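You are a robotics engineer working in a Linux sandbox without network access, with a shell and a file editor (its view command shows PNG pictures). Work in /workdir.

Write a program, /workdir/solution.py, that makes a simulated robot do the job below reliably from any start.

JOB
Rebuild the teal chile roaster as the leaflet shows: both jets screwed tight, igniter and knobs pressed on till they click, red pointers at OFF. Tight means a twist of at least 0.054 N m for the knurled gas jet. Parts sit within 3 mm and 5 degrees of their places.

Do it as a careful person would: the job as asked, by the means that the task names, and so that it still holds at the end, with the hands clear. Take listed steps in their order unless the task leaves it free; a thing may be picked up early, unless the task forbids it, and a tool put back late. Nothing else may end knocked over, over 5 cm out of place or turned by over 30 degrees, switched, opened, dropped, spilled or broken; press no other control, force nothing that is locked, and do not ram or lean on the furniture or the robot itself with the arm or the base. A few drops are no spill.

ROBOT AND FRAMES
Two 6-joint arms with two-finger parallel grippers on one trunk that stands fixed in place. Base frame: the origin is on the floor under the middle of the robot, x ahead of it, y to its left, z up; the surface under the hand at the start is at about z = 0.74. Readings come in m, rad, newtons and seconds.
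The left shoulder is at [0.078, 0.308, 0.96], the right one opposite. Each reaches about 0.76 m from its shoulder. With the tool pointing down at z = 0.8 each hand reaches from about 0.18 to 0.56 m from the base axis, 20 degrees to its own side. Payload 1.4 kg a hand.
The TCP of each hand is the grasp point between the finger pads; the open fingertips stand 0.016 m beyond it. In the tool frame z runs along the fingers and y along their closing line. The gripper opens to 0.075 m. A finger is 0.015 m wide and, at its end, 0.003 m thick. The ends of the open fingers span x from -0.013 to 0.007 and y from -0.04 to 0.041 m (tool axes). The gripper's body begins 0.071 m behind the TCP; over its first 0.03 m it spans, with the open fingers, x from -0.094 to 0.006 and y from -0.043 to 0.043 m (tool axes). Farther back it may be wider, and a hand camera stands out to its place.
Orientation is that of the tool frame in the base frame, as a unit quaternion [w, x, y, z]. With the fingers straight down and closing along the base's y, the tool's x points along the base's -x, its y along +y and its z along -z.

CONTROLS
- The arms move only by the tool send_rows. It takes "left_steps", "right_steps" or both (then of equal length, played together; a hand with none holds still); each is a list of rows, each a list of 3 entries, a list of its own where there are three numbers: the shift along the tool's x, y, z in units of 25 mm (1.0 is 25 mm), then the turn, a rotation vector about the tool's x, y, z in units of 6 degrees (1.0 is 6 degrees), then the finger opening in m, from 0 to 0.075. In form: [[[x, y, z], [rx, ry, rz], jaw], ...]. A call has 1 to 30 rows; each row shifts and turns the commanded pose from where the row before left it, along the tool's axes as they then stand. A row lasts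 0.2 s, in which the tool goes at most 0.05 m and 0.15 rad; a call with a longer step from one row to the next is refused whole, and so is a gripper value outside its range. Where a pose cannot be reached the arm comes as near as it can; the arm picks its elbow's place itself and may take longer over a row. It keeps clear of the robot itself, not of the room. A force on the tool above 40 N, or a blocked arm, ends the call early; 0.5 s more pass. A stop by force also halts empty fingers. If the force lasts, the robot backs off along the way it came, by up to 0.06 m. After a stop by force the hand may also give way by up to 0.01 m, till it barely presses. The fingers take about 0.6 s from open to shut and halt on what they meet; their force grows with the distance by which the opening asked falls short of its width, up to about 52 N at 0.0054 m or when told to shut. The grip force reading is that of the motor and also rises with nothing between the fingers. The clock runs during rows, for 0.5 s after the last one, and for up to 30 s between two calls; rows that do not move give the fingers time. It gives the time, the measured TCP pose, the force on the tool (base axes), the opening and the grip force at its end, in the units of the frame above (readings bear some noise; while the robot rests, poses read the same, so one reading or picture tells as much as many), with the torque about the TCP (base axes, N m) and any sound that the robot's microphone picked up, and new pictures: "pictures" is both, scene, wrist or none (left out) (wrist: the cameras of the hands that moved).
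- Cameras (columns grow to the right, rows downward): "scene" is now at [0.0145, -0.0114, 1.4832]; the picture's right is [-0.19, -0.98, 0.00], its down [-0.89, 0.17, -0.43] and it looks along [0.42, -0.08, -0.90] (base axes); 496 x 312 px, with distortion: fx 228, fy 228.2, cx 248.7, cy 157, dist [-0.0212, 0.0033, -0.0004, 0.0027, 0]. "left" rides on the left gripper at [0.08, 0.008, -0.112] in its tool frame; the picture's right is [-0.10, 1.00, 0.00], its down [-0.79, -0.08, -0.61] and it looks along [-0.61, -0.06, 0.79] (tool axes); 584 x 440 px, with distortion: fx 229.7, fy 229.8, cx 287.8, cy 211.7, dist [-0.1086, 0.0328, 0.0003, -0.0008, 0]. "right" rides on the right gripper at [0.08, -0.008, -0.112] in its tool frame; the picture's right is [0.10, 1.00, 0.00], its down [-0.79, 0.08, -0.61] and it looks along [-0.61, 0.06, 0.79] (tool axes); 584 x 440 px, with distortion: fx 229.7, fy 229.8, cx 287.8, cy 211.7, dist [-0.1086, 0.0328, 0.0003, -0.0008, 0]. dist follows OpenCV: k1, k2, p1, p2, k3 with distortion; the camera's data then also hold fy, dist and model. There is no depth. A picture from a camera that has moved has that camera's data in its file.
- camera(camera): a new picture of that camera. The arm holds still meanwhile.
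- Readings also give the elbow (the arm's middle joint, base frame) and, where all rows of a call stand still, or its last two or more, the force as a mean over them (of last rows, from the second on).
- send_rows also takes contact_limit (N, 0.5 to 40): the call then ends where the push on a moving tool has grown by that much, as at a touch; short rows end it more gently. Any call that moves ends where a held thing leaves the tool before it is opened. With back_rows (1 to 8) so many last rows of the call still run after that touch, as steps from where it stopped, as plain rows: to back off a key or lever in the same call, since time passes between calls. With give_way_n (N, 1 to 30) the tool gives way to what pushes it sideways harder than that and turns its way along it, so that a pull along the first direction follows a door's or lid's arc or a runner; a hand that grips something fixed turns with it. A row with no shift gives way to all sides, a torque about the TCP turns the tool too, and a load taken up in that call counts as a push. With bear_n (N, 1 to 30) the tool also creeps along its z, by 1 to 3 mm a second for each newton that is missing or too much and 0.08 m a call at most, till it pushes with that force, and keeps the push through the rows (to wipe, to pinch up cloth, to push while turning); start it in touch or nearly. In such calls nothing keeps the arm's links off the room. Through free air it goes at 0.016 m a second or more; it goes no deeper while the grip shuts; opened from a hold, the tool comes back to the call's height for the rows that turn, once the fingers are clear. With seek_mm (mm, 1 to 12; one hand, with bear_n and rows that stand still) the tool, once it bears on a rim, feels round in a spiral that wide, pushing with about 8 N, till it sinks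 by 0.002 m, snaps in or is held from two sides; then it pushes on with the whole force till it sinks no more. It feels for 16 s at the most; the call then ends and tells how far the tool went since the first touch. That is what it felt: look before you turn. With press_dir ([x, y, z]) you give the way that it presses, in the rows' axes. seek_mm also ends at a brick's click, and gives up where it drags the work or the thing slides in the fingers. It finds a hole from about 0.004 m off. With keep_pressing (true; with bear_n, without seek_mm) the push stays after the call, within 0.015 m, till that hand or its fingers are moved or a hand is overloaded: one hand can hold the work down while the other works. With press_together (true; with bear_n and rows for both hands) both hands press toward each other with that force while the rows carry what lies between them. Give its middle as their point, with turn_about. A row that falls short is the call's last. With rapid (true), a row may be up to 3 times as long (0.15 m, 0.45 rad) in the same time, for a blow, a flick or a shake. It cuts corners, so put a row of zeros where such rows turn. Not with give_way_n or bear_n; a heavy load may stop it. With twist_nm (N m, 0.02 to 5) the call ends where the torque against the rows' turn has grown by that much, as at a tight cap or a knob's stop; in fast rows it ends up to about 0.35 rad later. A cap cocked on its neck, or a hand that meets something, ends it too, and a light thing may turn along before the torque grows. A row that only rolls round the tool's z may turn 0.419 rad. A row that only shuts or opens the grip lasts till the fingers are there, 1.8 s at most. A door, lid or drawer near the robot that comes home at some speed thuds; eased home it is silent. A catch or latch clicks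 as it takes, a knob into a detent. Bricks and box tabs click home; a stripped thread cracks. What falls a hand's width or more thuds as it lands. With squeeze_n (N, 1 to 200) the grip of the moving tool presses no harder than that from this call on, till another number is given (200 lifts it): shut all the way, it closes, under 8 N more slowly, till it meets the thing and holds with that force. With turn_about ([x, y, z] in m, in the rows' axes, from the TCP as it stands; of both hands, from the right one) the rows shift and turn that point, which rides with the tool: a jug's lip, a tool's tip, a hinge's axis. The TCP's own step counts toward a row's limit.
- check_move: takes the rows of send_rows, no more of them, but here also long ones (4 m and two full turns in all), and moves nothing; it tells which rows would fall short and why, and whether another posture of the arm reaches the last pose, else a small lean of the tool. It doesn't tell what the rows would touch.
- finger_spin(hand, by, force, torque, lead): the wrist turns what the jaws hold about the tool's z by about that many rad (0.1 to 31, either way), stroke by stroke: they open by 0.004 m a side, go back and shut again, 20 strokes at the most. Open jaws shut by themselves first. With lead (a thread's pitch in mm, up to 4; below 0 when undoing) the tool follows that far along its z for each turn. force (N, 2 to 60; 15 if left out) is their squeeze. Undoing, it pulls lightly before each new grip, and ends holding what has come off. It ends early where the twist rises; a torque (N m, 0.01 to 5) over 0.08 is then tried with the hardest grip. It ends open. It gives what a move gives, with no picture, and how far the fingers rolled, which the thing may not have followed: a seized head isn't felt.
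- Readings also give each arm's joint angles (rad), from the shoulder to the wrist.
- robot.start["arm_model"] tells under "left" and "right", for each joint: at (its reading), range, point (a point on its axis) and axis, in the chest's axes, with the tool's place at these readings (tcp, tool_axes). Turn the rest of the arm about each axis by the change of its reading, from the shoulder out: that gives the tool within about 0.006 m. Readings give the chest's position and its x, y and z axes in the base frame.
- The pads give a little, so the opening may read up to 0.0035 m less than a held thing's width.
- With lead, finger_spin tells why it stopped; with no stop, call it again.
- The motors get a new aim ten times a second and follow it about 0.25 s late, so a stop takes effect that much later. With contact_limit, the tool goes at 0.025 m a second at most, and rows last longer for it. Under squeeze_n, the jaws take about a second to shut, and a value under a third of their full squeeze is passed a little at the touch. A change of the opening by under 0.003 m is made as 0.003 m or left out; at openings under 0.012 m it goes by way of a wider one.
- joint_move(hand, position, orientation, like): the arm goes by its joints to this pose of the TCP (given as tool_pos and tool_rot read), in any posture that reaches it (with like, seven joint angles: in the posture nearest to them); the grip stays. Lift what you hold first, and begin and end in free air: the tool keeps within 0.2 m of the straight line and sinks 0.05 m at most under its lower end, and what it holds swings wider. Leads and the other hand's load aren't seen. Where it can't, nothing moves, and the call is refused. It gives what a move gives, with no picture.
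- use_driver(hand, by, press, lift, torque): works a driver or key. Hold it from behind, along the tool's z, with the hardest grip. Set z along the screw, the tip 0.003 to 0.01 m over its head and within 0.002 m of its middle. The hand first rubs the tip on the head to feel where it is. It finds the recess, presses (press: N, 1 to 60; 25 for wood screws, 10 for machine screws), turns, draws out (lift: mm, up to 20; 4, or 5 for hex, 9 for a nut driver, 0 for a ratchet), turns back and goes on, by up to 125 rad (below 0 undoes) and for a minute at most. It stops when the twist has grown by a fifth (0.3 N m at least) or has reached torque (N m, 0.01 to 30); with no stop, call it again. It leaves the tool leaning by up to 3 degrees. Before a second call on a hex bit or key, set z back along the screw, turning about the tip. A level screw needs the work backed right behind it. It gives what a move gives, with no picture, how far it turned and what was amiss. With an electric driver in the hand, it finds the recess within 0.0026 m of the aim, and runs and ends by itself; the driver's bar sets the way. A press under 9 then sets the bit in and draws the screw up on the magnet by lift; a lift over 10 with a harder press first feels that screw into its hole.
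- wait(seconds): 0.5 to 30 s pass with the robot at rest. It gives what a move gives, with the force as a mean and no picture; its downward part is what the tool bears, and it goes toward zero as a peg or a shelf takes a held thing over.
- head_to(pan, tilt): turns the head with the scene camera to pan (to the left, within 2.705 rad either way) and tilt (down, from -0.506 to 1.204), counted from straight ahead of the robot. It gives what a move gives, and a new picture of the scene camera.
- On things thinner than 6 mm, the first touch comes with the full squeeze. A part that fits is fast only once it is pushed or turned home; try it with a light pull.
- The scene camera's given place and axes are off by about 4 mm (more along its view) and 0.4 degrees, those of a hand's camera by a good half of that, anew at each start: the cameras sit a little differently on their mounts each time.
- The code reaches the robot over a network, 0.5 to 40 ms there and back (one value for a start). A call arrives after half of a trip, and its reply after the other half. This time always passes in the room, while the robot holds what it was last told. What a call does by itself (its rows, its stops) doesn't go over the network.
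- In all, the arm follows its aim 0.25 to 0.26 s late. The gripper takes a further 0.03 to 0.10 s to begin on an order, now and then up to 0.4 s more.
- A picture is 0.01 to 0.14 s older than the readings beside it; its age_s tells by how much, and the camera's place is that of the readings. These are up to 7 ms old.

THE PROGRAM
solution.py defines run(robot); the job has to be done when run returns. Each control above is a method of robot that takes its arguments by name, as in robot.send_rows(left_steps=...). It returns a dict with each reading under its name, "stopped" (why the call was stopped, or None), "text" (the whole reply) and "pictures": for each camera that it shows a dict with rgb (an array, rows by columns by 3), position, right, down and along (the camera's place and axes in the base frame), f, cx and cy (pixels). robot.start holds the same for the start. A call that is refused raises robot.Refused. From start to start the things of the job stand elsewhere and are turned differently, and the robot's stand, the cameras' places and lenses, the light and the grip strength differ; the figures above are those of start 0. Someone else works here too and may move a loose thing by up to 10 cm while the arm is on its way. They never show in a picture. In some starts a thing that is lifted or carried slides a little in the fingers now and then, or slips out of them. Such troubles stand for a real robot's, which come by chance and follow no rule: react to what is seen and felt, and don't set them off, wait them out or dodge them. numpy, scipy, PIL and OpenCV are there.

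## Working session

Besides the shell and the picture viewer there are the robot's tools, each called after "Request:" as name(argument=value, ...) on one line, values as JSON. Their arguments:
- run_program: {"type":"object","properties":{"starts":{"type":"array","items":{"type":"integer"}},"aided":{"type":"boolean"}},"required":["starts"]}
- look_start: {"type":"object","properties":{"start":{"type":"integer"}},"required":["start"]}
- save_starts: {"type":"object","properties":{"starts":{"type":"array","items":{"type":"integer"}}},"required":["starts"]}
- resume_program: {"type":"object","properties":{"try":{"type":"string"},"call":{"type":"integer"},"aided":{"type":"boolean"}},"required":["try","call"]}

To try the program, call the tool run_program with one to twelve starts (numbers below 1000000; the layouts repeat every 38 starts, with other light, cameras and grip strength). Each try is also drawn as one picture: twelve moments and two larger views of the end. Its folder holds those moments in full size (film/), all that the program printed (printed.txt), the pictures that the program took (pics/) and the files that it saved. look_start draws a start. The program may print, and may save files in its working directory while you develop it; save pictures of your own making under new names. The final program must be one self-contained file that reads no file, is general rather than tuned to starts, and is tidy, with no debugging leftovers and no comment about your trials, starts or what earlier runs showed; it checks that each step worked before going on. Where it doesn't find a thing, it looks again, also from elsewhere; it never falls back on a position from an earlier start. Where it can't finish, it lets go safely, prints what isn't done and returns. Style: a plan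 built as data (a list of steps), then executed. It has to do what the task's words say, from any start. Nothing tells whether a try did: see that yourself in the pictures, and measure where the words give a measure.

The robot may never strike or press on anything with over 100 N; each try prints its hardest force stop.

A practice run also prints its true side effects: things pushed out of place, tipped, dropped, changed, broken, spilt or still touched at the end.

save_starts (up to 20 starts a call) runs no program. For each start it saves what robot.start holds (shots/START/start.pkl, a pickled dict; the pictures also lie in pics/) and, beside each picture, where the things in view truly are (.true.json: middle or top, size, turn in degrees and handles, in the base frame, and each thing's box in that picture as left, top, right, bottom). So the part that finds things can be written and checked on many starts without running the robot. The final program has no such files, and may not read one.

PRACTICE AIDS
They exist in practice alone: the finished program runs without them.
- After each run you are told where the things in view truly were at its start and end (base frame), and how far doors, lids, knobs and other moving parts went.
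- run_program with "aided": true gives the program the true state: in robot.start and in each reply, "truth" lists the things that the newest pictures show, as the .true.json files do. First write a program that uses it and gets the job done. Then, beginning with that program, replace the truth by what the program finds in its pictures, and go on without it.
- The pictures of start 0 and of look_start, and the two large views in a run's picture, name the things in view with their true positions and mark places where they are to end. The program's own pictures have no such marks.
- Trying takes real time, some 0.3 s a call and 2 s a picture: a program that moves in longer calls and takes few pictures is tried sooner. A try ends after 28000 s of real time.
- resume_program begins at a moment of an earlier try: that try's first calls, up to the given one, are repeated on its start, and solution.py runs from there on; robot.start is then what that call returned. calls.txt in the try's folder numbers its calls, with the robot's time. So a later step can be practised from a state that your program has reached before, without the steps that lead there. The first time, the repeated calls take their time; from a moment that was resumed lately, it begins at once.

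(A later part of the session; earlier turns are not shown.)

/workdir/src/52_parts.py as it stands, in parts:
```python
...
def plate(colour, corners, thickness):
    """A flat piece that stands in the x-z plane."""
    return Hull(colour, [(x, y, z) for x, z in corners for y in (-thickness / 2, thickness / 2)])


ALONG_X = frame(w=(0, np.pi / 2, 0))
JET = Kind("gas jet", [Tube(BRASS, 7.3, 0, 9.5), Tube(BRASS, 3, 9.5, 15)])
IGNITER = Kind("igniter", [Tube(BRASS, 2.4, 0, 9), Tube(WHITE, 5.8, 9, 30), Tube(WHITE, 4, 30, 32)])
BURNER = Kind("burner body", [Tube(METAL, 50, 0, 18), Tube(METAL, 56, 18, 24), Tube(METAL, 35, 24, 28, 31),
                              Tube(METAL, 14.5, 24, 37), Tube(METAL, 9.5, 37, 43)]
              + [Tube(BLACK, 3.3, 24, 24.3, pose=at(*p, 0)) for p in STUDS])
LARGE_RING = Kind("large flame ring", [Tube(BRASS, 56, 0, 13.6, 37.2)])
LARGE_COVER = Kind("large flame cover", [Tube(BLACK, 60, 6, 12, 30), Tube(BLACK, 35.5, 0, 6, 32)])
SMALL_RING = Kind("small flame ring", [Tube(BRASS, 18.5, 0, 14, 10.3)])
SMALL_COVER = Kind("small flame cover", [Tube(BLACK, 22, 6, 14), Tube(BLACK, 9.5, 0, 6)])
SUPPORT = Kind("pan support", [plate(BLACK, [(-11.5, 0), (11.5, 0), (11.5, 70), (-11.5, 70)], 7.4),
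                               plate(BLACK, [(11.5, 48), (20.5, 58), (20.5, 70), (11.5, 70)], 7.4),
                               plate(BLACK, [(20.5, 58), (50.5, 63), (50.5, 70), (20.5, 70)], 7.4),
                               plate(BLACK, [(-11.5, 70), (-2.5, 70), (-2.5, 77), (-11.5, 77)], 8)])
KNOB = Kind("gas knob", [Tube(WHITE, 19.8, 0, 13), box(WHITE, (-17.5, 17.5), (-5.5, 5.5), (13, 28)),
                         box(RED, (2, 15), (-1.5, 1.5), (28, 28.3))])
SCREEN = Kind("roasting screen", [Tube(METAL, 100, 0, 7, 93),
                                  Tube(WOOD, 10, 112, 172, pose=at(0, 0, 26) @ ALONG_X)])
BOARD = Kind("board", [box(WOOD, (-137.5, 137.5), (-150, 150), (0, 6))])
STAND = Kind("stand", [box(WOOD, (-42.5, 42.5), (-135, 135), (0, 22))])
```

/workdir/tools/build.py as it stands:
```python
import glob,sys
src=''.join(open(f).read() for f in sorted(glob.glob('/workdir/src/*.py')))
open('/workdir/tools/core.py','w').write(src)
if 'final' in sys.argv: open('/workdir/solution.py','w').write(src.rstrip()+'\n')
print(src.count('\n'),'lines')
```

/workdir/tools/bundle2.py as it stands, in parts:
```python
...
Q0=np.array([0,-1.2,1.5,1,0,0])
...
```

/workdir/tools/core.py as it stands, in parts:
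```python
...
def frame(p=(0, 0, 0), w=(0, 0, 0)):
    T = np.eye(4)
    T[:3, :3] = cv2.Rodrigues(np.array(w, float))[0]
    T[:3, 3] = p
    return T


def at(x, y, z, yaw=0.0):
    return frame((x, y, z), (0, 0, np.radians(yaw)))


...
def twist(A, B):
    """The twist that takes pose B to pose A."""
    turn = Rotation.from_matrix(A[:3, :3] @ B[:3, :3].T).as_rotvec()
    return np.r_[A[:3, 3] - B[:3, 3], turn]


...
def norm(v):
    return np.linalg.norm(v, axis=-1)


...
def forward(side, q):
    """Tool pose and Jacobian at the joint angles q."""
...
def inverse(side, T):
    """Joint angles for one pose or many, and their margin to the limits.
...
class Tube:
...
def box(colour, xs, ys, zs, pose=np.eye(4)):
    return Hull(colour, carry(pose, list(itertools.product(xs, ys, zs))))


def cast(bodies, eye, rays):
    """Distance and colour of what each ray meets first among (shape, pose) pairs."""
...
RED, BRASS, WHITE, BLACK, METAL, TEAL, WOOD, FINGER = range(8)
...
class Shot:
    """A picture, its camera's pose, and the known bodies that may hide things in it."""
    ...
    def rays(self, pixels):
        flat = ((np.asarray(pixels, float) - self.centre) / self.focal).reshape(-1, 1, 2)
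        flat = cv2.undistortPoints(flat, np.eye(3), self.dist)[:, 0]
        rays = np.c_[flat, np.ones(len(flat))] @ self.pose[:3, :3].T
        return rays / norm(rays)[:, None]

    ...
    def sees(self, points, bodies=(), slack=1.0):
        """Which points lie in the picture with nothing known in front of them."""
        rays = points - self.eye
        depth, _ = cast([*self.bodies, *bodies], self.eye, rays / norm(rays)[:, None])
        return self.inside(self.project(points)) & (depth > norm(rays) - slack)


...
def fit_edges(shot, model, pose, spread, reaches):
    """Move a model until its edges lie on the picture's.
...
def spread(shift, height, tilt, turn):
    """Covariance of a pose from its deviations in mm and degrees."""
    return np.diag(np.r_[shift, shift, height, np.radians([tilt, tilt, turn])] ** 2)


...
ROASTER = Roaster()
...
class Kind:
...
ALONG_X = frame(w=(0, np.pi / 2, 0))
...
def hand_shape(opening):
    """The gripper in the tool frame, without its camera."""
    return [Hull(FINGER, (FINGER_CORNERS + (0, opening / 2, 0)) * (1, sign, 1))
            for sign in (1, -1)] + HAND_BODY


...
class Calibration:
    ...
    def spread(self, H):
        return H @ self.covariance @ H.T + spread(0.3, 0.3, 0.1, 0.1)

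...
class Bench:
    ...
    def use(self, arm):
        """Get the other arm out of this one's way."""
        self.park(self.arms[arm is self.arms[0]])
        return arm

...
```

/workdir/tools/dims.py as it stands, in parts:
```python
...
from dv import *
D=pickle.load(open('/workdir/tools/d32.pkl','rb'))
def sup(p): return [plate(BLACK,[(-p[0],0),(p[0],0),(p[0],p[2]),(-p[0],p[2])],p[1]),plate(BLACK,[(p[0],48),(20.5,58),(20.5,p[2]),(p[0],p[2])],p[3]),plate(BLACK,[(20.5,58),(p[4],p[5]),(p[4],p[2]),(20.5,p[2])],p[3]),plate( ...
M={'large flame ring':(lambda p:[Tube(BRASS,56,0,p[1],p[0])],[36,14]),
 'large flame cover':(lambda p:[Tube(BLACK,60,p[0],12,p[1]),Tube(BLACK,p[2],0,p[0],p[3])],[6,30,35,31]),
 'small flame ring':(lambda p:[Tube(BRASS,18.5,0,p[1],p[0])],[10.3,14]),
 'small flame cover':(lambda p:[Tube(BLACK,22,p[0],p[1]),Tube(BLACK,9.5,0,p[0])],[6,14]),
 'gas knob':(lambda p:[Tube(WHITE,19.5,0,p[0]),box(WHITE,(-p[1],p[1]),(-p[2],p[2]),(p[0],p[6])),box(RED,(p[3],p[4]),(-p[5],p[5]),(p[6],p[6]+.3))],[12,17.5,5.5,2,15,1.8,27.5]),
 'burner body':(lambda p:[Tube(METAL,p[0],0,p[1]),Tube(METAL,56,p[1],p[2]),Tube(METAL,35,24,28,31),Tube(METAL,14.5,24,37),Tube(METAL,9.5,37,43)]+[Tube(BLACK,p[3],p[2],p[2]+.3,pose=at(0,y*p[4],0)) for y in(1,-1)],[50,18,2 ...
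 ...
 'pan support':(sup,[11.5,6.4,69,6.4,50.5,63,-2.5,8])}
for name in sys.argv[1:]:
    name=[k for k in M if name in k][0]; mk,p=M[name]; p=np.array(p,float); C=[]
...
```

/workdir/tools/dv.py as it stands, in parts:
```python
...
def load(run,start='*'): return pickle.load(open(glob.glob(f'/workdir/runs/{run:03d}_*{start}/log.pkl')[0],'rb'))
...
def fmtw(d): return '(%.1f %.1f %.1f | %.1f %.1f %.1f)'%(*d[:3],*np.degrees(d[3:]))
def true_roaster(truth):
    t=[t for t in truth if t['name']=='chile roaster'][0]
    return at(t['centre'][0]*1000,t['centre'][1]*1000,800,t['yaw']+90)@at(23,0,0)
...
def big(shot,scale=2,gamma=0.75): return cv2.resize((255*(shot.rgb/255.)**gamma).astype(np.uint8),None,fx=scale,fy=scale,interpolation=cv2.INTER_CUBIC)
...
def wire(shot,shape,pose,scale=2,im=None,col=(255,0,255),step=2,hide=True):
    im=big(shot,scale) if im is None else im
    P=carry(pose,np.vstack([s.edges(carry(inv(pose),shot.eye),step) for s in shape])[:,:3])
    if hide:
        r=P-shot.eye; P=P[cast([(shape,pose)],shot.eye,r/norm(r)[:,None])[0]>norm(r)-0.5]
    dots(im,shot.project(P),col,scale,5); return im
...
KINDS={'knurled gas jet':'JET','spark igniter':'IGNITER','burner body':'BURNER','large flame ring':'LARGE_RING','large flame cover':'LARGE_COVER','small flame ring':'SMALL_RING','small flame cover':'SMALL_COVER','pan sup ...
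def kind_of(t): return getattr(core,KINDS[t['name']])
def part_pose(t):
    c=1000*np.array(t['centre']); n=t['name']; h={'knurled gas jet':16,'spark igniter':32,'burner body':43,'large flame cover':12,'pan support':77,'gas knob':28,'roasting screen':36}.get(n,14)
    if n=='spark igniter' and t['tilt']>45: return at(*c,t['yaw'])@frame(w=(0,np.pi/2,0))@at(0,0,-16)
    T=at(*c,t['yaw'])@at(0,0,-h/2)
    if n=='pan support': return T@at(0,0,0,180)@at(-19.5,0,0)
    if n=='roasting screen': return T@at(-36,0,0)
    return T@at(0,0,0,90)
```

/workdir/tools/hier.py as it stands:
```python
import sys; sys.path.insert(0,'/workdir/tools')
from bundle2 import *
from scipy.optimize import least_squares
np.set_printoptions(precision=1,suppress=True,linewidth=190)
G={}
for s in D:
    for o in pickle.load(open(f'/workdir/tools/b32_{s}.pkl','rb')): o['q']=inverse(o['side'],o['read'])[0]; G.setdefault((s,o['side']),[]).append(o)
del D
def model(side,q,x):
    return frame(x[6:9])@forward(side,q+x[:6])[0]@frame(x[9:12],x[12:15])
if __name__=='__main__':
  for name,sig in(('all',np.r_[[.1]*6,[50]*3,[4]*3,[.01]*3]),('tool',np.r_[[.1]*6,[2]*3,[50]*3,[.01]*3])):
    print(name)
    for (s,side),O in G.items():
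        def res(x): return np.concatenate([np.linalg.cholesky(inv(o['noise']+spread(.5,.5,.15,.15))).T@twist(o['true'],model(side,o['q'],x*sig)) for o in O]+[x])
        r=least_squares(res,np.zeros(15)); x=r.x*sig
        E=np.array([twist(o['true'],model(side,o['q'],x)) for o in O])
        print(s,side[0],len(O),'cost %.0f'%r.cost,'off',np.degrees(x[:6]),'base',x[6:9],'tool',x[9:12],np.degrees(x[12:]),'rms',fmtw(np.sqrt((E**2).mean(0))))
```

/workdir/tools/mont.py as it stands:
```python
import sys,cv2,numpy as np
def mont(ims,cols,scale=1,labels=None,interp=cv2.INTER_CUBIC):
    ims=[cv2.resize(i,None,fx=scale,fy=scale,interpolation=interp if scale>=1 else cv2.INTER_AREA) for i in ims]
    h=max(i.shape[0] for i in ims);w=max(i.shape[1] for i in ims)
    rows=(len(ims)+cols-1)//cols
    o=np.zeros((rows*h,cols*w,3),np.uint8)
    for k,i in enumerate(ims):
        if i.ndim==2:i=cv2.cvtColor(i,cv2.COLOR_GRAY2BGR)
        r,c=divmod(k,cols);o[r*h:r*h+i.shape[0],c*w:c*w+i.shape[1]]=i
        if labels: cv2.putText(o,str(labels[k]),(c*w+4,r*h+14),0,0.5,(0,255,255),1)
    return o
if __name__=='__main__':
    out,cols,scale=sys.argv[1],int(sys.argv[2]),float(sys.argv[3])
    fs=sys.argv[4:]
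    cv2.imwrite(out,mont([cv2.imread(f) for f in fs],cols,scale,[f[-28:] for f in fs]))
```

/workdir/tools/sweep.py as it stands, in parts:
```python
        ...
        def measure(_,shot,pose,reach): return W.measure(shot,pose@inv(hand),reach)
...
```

```bash
cd /workdir; cat > /tmp/a.py <<'E'
import sys; sys.path.insert(0,'/workdir/tools')
from hier import *
O=pickle.load(open('/workdir/tools/sw33_1.pkl','rb'))
for o in O: o['q']=inverse('left',o['read'])[0]
O=[o for o in O if o['q'][2]>.8]
def model(side,q,x):
    J=forward(side,q)[1]; lev=np.r_[0,np.abs(J[2,1:4]-[J[2,3],J[2,3],0]),-J[2,4],0]/300
    S=frame(SHOULDER[side])
    return S@frame(x[6:9],x[15:18])@inv(S)@forward(side,q+x[:6]+x[18:24]*(q-Q0)+x[24:30]*lev)[0]@frame(x[9:12],x[12:15])
base=np.r_[[.1]*6,[60]*3,[5]*3,[.01]*3,[1e-4]*15]
for name,idx,v in(('none',slice(15,15),.2),('baserot',slice(15,18),.2),('gain',slice(18,24),.03),('sag',slice(24,30),.05)):
    sig=base.copy(); sig[idx]=v; side='left'
    def res(x): return np.concatenate([np.linalg.cholesky(inv(o['noise']+spread(.5,.5,.15,.15))).T@twist(o['true'],model(side,o['q'],x*sig)) for o in O]+[x])
    r=least_squares(res,np.zeros(30)); x=r.x*sig
    E=np.array([twist(o['true'],model(side,o['q'],x)) for o in O])
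    print(name,len(O),'cost %.0f'%r.cost,'off',np.degrees(x[:6]),'base',x[6:9],'tool',x[9:12],np.degrees(x[12:15]),np.degrees(x[idx]),'rms',fmtw(np.sqrt((E**2).mean(0))))
    if name=='none':
        for o,e in zip(O,E): print('   ',np.degrees(o['q']).round(),fmtw(e),np.degrees(o['cmd']-o['q']))
E
python /tmp/a.py
```

```text
none 25 cost 72 off [ 0.1 -0.   0.9  3.1 -0.8  2.7] base [18.1  1.2 -0.1] tool [ 1.8 -2.9 -3. ] [-0.1 -0.8  0.1] [] rms (1.1 1.2 1.9 | 0.3 0.5 0.2)
    [ -9. -60.  69.  71.  -0.   0.] (-0.1 0.5 0.4 | -0.0 -0.2 0.1) [ 0.  -0.1  1.1 -0.6  0.  -0.1]
    [ -9. -51.  55.  76.  -0.   0.] (-0.1 0.5 0.6 | -0.0 0.3 0.2) [ 0.   0.6 -0.6  0.4  0.  -0.1]
    [ -9. -50.  54.  76.   0.  -0.] (-0.4 0.0 0.1 | -0.0 0.3 0.1) [ 0.1 -0.4  0.3 -0.5 -0.1  0. ]
    [ -9. -59.  69.  70.   0.  -0.] (-0.7 -0.4 0.2 | -0.0 -0.2 0.1) [ 0.1 -0.2  0.2 -0.4 -0.1  0. ]
    [ -9. -70.  85.  66.   0.  -0.] (-1.9 -0.6 -1.4 | -0.1 -0.9 0.2) [ 0.1 -0.4  0.3 -0.4 -0.1  0.1]
    [ -9. -81.  98.  63.   0.  -0.] (-1.8 -0.5 0.2 | -0.1 -0.4 0.2) [ 0.2 -0.3  0.5 -0.7 -0.1  0.1]
    [ -9. -91. 109.  62.   0.  -0.] (0.5 0.2 0.2 | -0.5 0.1 -0.0) [ 0.2 -0.7  0.8 -0.5 -0.1  0.2]
    [ -9. -60.  70.  70.   0.  -0.] (-0.7 -0.5 0.4 | 0.1 -0.1 0.1) [ 0.1 -0.1 -0.  -0.1 -0.   0.1]
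    [ -9. -60.  60.  81.   0.  -0.] (-1.1 0.3 -0.2 | -0.2 -0.2 0.0) [ 0.1 -0.2  0.   0.2 -0.   0.1]
    [ -9. -58.  75.  62.   0.  -0.] (-0.6 -0.5 -0.4 | 0.0 -0.8 0.2) [ 0.1  0.3  0.2 -0.  -0.   0.1]
    [ -9. -49.  58.  81.   0.  -0.] (-0.5 -0.9 -0.8 | 0.1 -0.9 0.2) [ 0.   0.5 -0.3  0.2 -0.   0. ]
    [ -9. -67.  86.  51.   0.  -0.] (0.6 -0.6 1.5 | 0.1 0.3 -0.0) [ 0.1 -0.3  0.3 -0.5 -0.1  0.1]
    [ -9. -75.  99.  36.  -0.  -0.] (0.7 -1.2 1.4 | 0.2 0.3 -0.0) [ 0.  -0.3  0.1 -0.1  0.   0.1]
    [ -9. -80. 111.  20.   0.  -0.] (0.5 -0.3 1.2 | 0.0 0.1 -0.1) [ 0.1 -0.5  0.6 -0.7 -0.   0.2]
    [ -9. -66.  90.  25.   0.  -0.] (0.6 -0.7 1.0 | 0.1 0.1 -0.1) [ 0.   0.5 -0.1 -0.2 -0.   0.1]
    [ -9. -49.  64.  34.  -0.  -0.] (-0.9 0.2 -0.6 | -0.2 -0.5 0.2) [ 0.1  0.9 -1.   0.8  0.   0.1]
    [ -9. -54.  67.  52.   0.  -0.] (0.3 -0.0 0.2 | 0.0 0.4 0.0) [ 0.2 -0.6  1.1 -0.7 -0.1  0.2]
    [-25. -54.  67.  52.  -0.  -0.] (0.8 1.8 -2.4 | -0.2 -0.5 -0.1) [-0.1 -0.1  0.6 -0.1  0.   0.3]
    [-40. -54.  67.  52.  -0.  -0.] (-1.7 2.3 -0.7 | 0.4 -0.2 -0.1) [-0.1 -0.3  0.7 -0.4  0.1  0.1]
    [-40. -58.  72.  66.  -0.   0.] (0.5 0.1 -4.2 | 0.3 -0.6 -0.0) [-0.1 -0.6  0.8 -0.3  0.  -0. ]
    [-45. -73.  94.  60.   0.  -0.] (1.2 -3.7 -3.9 | 0.8 -0.5 0.4) [-0.  -0.4  0.3 -0.1 -0.   0.2]
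    [-45. -62.  78.  64.   1.  45.] (-2.6 -0.8 1.6 | 0.9 -0.3 -0.1) [ 0.2  0.3  0.1 -0.1  0.1  0.3]
    [-35. -61.  77.  64.  -1. -45.] (-2.2 2.5 -4.3 | -0.2 -1.0 -0.5) [ 0.2 -0.8  0.6 -0.2  0.1 -0.2]
    [-40. -59.  72.  66.  -0.  -0.] (0.7 0.0 -3.8 | 0.3 -0.6 0.1) [ 0.  -0.   0.4 -0.3  0.1  0.4]
    [ -9. -60.  70.  70.   0.  -0.] (-0.3 -1.7 0.8 | 0.1 -0.0 -0.0) [ 0.4  0.1 -0.1  0.1 -0.   0. ]
baserot 25 cost 51 off [ 0.   1.2  0.3  3.3 -1.1  2.7] base [15.6  1.  -3.5] tool [ 1.7 -2.3 -3.7] [-0.1 -0.6  0. ] [ 0.  -1.2  0.2] rms (1.0 1.2 1.4 | 0.2 0.4 0.2)
gain 25 cost 64 off [ 0.2 -1.9  1.7  3.9 -0.8  2.6] base [21.7  0.  -6.9] tool [ 0.7 -2.4 -1.5] [-0.1 -0.7  0.1] [ 0.3  1.  -0.1 -0.4 -0.2 -0.1] rms (1.0 1.2 1.8 | 0.3 0.5 0.2)
sag 25 cost 67 off [ 0.1 -1.8  1.3  3.8 -0.8  2.7] base [19.4  0.9 -6.1] tool [ 0.8 -2.6 -3.6] [-0.1 -0.7  0.1] [-0.   0.7 -0.3  0.1 -0.3  0. ] rms (1.1 1.1 1.8 | 0.3 0.5 0.2)
```

```bash
cd /workdir; cat > tools/mkset.py <<'E'
import sys; sys.path.insert(0,'/workdir/tools')
from dv import *
D=pickle.load(open('/workdir/tools/d32.pkl','rb')); out=[]
for s,d in D.items():
    for o in pickle.load(open(f'/workdir/tools/b32_{s}.pkl','rb')):
        n=d['notes'][o['i']]
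        out.append(dict(s=s,side=o['side'],tag=o['tag'],pic=n['pic'],hand=o['true'],cam=o['true']@o['handcam'],width=n.get('width',75),truth=d['truth'],read=o['read'],noise=o['noise'],target=n.get('target'),score=o['score']))
    n=d['notes'][0]; out.append(dict(s=s,side='scene',tag='scene',pic=n['pic'],cam=n['cam'],truth=d['truth'],target=None))
pickle.dump(out,open('/workdir/tools/set32.pkl','wb'))
print(len(out)); print({t['name']:(t['size'],t['foot_top_z']) for d in D.values() for t in d['truth'] if t['name'] not in KINDS})
E
python tools/mkset.py; cat >> tools/dv.py <<'E'
def set32(): return pickle.load(open('/workdir/tools/set32.pkl','rb'))
def setshot(o): return Shot(o['pic'],o['cam'],[(hand_shape(o['width']),o['hand'])] if 'hand' in o else [])
E
python - <<'E'
p='/workdir/tools/dims.py'; s=open(p).read()
a=s.index('for name in sys.argv'); 
s=s[:a].replace("D=pickle.load(open('/workdir/tools/d32.pkl','rb'))","SET=set32()")+'''M['large flame ring']=(lambda p:[Tube(BRASS,p[2],0,p[1],p[0])],[37,14,56])
M['small flame ring']=(lambda p:[Tube(BRASS,p[2],0,p[1],p[0])],[10.3,14,18.5])
M['small flame cover']=(lambda p:[Tube(BLACK,p[2],p[0],p[1]),Tube(BLACK,9.5,0,p[0])],[6,14,22])
M['large flame cover']=(lambda p:[Tube(BLACK,p[4],p[0],12,p[1]),Tube(BLACK,p[2],0,p[0],p[3])],[6,30,35,31,60])
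M['gas knob']=(lambda p:[Tube(WHITE,p[7],0,p[0]),box(WHITE,(-p[1],p[1]),(-p[2],p[2]),(p[0],p[6])),box(RED,(p[3],p[4]),(-p[5],p[5]),(p[6],p[6]+.3))],[12,17.5,5.5,2,15,1.5,27.5,19.8])
M['knurled gas jet']=(lambda p:[Tube(BRASS,p[3],0,p[0]),Tube(BRASS,p[1],p[0],p[2])],[9.5,3,15,7.3])
M['roasting screen']=(lambda p:[Tube(METAL,p[0],0,p[1],p[2]),Tube(WOOD,p[3],p[4],p[5],pose=at(0,0,26)@ALONG_X)],[100,7,93,10,112,172])
for name in sys.argv[1:]:
    name=[k for k in M if name in k][0]; mk,p=M[name]; p=np.array(p,float); C=[]
    for o in SET:
        if o['tag'] not in('close','survey') or o['score']>.9: continue
        for t in o['truth']:
            if t['name']==name and t['tilt'] in(0,90):
                T=part_pose(t); K=Kind(name,mk(p))
                if norm(T[:3,3]-o['cam'][:3,3])>(330 if 'screen' in name else 260): continue
                S=setshot(o)
                if not S.sees(T[None,:3,3]+[0,0,10])[0]: continue
                if name=='pan support' or name=='spark igniter' and t['tilt']==0: S.bodies.append(([box(WOOD,(-50,50),(-50,50),(0,762-T[2,3]))],T))
                sp=spread(.7,.7,.3 if t['tilt']==0 else 1,1)
                try: f=fit_edges(S,K,T,sp,(3,2,2))
                except Trouble: continue
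                if f.score>0.4: C.append([S,T,sp])
    C=C[::max(1,len(C)//14)]
    def total(p,ret=False):
        K=Kind(name,mk(p)); tot=0; d=[]
        for S,T,sp in C:
            f=fit_edges(S,K,T,sp/4,(2,)); e=twist(f.pose,T); d.append(e[:3])
            _,_,_,off,w=K.measure(S,f.pose,2); tot+=(w*np.exp(-(off/0.7)**2)).mean()-0.02*(e[:3]**2).sum()
        return np.mean(d,0) if ret else tot/len(C)
    best=total(p); print(name,len(C),'%.3f'%best)
    for h in(1,.5,.25):
        for i in range(len(p)):
            for sg in(1,-1):
                moved=False
                for _ in range(4):
                    q=p.copy(); q[i]+=sg*h; v=total(q)
                    if v>best+0.003: p,best,moved=q,v,True
                    else: break
                if moved: break
    print('   ',np.round(p,2).tolist(),'%.3f'%best,'mean shift',total(p,True),flush=True)
'''
open(p,'w').write(s)
E
(timeout 550 python tools/dims.py "large flame ring" "large flame cover" "small flame ring" "small flame cover" burner jet >/tmp/b1.txt 2>&1 &  timeout 550 python tools/dims.py knob igniter screen support > /tmp/b2.txt 2>&1; wait); cat /tmp/b1.txt /tmp/b2.txt
```

```text
143
{'chile roaster': ([0.25, 0.296, 0.077], [0.74, 0.817]), 'parts stand': ([0.27, 0.085, 0.022], [0.74, 0.762]), 'mill spindle': ([0.014, 0.014, 0.182], [0.747, 0.929]), 'burner board': ([0.275, 0.3, 0.006], [0.74, 0.746])}
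large flame ring 7 0.647
    [37.25, 13.25, 56.0] 0.771 mean shift [0.  0.1 0.1]
large flame cover 23 0.540
    [10.0, 30.0, 35.0, 31.5, 60.0] 0.668 mean shift [-0.1  0.1 -0.2]
small flame ring 23 0.693
    [10.55, 13.5, 18.5] 0.742 mean shift [-0.  -0.1  0. ]
small flame cover 17 0.439
    [6.75, 11.5, 22.0] 0.752 mean shift [-0.  -0.1 -0.1]
burner body 8 0.640
    [49.25, 18.0, 24.0, 3.05, 21.8] 0.714 mean shift [-0. -0. -0.]
knurled gas jet 16 0.475
    [10.0, 2.0, 15.0, 7.3] 0.490 mean shift [0. 0. 0.]
gas knob 15 0.580
    [13.5, 17.75, 5.5, 2.5, 15.5, 1.5, 27.5, 19.8] 0.650 mean shift [-0.   0.   0.1]
spark igniter 17 0.430
    [2.9, 6.05, 29.75, 3.5, 32.0] 0.540 mean shift [-0.1 -0.1 -0. ]
roasting screen 12 0.355
    [100.0, 7.0, 93.0, 9.0, 112.0, 171.0] 0.397 mean shift [ 0.  -0.3  0.1]
pan support 15 0.548
    [11.5, 7.15, 69.5, 7.4, 49.5, 64.0, -5.5, 7.5] 0.789 mean shift [ 0. -0.  0.]
```

```bash
cd /workdir; python - <<'E'
p='/workdir/src/52_parts.py'; s=open(p).read()
a=s.index('ALONG_X =')
s=s[:a]+'''ALONG_X = frame(w=(0, np.pi / 2, 0))
JET = Kind("gas jet", [Tube(BRASS, 7.3, 0, 10), Tube(BRASS, 2.5, 10, 15)])
IGNITER = Kind("igniter", [Tube(BRASS, 2.7, 0, 9), Tube(WHITE, 6, 9, 29.8), Tube(WHITE, 3.5, 29.8, 32)])
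BURNER = Kind("burner body", [Tube(METAL, 49.4, 0, 18), Tube(METAL, 56, 18, 24), Tube(METAL, 35, 24, 28, 31),
                              Tube(METAL, 14.5, 24, 37), Tube(METAL, 9.5, 37, 43)]
              + [Tube(BLACK, 3.1, 24, 24.3, pose=at(0, y, 0)) for y in (22, -22)])
LARGE_RING = Kind("large flame ring", [Tube(BRASS, 56, 0, 13.3, 37.2)])
LARGE_COVER = Kind("large flame cover", [Tube(BLACK, 60, 8.5, 12, 30), Tube(BLACK, 35, 0, 8.5, 32)])
SMALL_RING = Kind("small flame ring", [Tube(BRASS, 18.5, 0, 13.5, 10.5)])
SMALL_COVER = Kind("small flame cover", [Tube(BLACK, 22, 6.7, 11.6), Tube(BLACK, 9.5, 0, 6.7)])
SUPPORT = Kind("pan support", [plate(BLACK, [(-11.5, 0), (11.5, 0), (11.5, 69.5), (-11.5, 69.5)], 7.3),
                               plate(BLACK, [(11.5, 48), (20.5, 58), (20.5, 69.5), (11.5, 69.5)], 7.3),
                               plate(BLACK, [(20.5, 58), (50, 64), (50, 69.5), (20.5, 69.5)], 7.3),
                               plate(BLACK, [(-11.5, 69.5), (-4, 69.5), (-4, 77), (-11.5, 77)], 7.3)])
KNOB = Kind("gas knob", [Tube(WHITE, 19.8, 0, 13.5), box(WHITE, (-17.7, 17.7), (-5.5, 5.5), (13.5, 27.5)),
                         box(RED, (2.5, 15.5), (-1.5, 1.5), (27.5, 27.8))])
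SCREEN = Kind("roasting screen", [Tube(METAL, 100, 0, 7, 93),
                                  Tube(WOOD, 9.3, 112, 171, pose=at(0, 0, 26) @ ALONG_X)])
BOARD = Kind("board", [box(WOOD, (-150, 150), (-137.5, 137.5), (0, 6))])
STAND = Kind("stand", [box(WOOD, (-42.5, 42.5), (-135, 135), (0, 22))])


'''
open(p,'w').write(s)
E
python tools/build.py; cat > /tmp/a.py <<'E'
import sys; sys.path.insert(0,'/workdir/tools')
from dv import *
import matplotlib; matplotlib.use('Agg'); import matplotlib.pyplot as plt
E
python /tmp/a.py 2>&1 | tail -1; cat > /tmp/a.py <<'E'
import sys; sys.path.insert(0,'/workdir/tools')
from dv import *
np.set_printoptions(precision=2,suppress=True,linewidth=190)
SET=set32(); V={}; ims=[]
for o in SET:
    if o['tag'] not in('close','survey') or o['score']>.9: continue
    S=setshot(o); B=[(kind_of(t).shape,part_pose(t),t['name']) for t in o['truth'] if t['name'] in KINDS and t['tilt'] in(0,90)]
    for t in o['truth']:
        if t['name']=='burner board': B.append((BOARD.shape,at(*1000*np.array(t['centre'][:2]),740,t['yaw']+90),'board'))
        if t['name']=='parts stand': B.append((STAND.shape,at(*1000*np.array(t['centre'][:2]),740,t['yaw']+90),'stand'))
    B.append((ROASTER.shape,true_roaster(o['truth']),'roaster')); B.append((*S.bodies[0],'hand'))
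    B.append(([box(7,(200,700),(-400,400),(-1,0))],at(0,true_roaster(o['truth'])[1,3],740),'table'))
    px=np.stack(np.meshgrid(np.arange(0,584,2),np.arange(0,300,2)),-1); rays=S.rays(px.reshape(-1,2))
    R=[cast([b[:2]],S.eye,rays) for b in B]; dep=np.array([r[0] for r in R]); who=dep.argmin(0); ok=dep.min(0)<400
    lab=np.where(ok,who*10+np.array([r[1] for r in R])[who,np.arange(len(who))],-1).reshape(px.shape[:2]).astype(np.float32)
    pure=cv2.erode(lab,np.ones((2,2)))==cv2.dilate(lab,np.ones((2,2)))
    bands=S.bands[0:300:2,0:584:2]
    for l in np.unique(lab[pure&(lab>=0)]).astype(int):
        m=pure&(lab==l)
        if m.sum()>=4: V.setdefault((B[l//10][2],l%10),[]).append(np.percentile(bands[m],[20,50,80],axis=0))
    if o['tag']=='survey' and len(ims)<40:
        im=big(S,2)
        for sh,T,n in B[:-3]: wire(S,sh,T,2,im,step=5)
        ims.append(im[:600,:,::-1])
for k,v in V.items():
    v=np.array(v); f=lambda c,sg=1: '%5.2f %5.2f %5.2f'%(np.percentile(sg*v[:,0 if sg>0 else 2,c],10),np.median(sg*v[:,1,c]),np.percentile(sg*v[:,2 if sg>0 else 0,c],90))
    print('%-20s %d %3d'%(*k,len(v)),'red',f(WOOD),'| yel',f(BRASS),'| light',f(BLACK,-1),'| pale',f(WHITE),'| tint',f(METAL,-1))
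cv2.imwrite('/workdir/v/a.png',mont([ims[i] for i in(1,3,7,8)],2,0.85))
E
python /tmp/a.py
```

```text
945 lines
ModuleNotFoundError: No module named 'matplotlib'
large flame ring     1  53 red  0.22  0.32  0.53 | yel  0.60  0.80  1.04 | light -0.81 -0.36 -0.06 | pale -1.65 -1.01 -0.65 | tint  0.76  1.02  1.49
large flame cover    3  52 red -0.05  0.00  0.06 | yel -0.07  0.00  0.09 | light -1.25 -0.93 -0.50 | pale -1.26 -0.89 -0.41 | tint  0.02  0.07  0.17
small flame ring     1  45 red  0.16  0.30  0.46 | yel  0.57  0.79  0.98 | light -0.95 -0.58 -0.14 | pale -1.54 -1.17 -0.78 | tint  0.69  0.99  1.32
gas knob             0  38 red  0.64  1.07  1.30 | yel  0.44  0.75  0.92 | light -0.42 -0.13  0.44 | pale -0.87 -0.57  0.20 | tint  1.36  2.26  2.75
gas knob             2  69 red -0.05  0.01  0.08 | yel -0.06  0.06  0.20 | light -0.05  0.37  0.88 | pale -0.11  0.38  0.88 | tint  0.04  0.09  0.28
roaster              1  79 red -0.43 -0.07  0.31 | yel  0.08  0.49  0.84 | light -1.07 -0.64  0.21 | pale -1.67 -1.02  0.12 | tint  0.22  0.68  1.11
roaster              4  91 red -0.08  0.01  0.07 | yel -0.05  0.05  0.15 | light -0.62 -0.15  0.37 | pale -0.61 -0.12  0.37 | tint  0.03  0.09  0.24
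roaster              5  99 red -0.73 -0.62 -0.35 | yel -0.47 -0.33 -0.12 | light -0.97 -0.25  0.14 | pale -0.82 -0.08  0.36 | tint  0.72  1.28  1.53
hand                 7 101 red -0.09 -0.03  0.05 | yel -0.09  0.02  0.14 | light -1.12 -0.73 -0.24 | pale -1.12 -0.68 -0.23 | tint  0.03  0.10  0.24
table                7 101 red -0.21 -0.15  0.25 | yel -0.06  0.04  0.44 | light -0.42  0.03  0.51 | pale -0.53  0.00  0.37 | tint  0.26  0.36  0.66
small flame cover    3  49 red -0.03  0.03  0.09 | yel -0.03  0.04  0.13 | light -1.20 -0.96 -0.73 | pale -1.24 -0.95 -0.71 | tint  0.02  0.09  0.22
pan support          3 142 red -0.07 -0.01  0.09 | yel -0.12 -0.02  0.17 | light -1.52 -0.90 -0.59 | pale -1.55 -0.85 -0.50 | tint  0.03  0.09  0.31
roasting screen      4  40 red -0.11 -0.03  0.03 | yel -0.04  0.04  0.10 | light -0.61 -0.20  0.08 | pale -0.61 -0.17  0.10 | tint  0.04  0.10  0.24
knurled gas jet      1  72 red  0.14  0.31  0.54 | yel  0.55  0.85  1.08 | light -0.92 -0.48  0.16 | pale -1.83 -1.18 -0.32 | tint  0.63  1.05  1.54
spark igniter        1  18 red -0.12  0.16  0.37 | yel  0.11  0.46  0.89 | light -1.15 -0.55  0.07 | pale -1.58 -0.84 -0.12 | tint  0.18  0.55  1.15
spark igniter        2  37 red -0.17  0.00  0.10 | yel -0.10  0.03  0.18 | light -0.39  0.18  0.60 | pale -0.41  0.21  0.64 | tint  0.02  0.09  0.38
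stand                6  19 red  0.20  0.27  0.33 | yel  0.39  0.50  0.58 | light -0.35 -0.05  0.11 | pale -0.65 -0.39 -0.17 | tint  0.55  0.74  0.88
roasting screen      6  38 red  0.20  0.36  0.44 | yel  0.34  0.51  0.61 | light -0.81 -0.51 -0.20 | pale -1.18 -0.79 -0.48 | tint  0.53  0.88  1.07
burner body          4  29 red -0.04  0.01  0.10 | yel -0.03  0.03  0.18 | light -0.27  0.17  0.48 | pale -0.31  0.18  0.46 | tint  0.02  0.07  0.26
burner body          3   5 red -0.06 -0.02  0.05 | yel -0.03 -0.02  0.10 | light -0.97 -0.74 -0.27 | pale -0.93 -0.68 -0.25 | tint  0.03  0.07  0.18
board                6  13 red  0.12  0.18  0.22 | yel  0.31  0.39  0.45 | light -0.12  0.35  0.54 | pale -0.33  0.09  0.31 | tint  0.41  0.53  0.63
```

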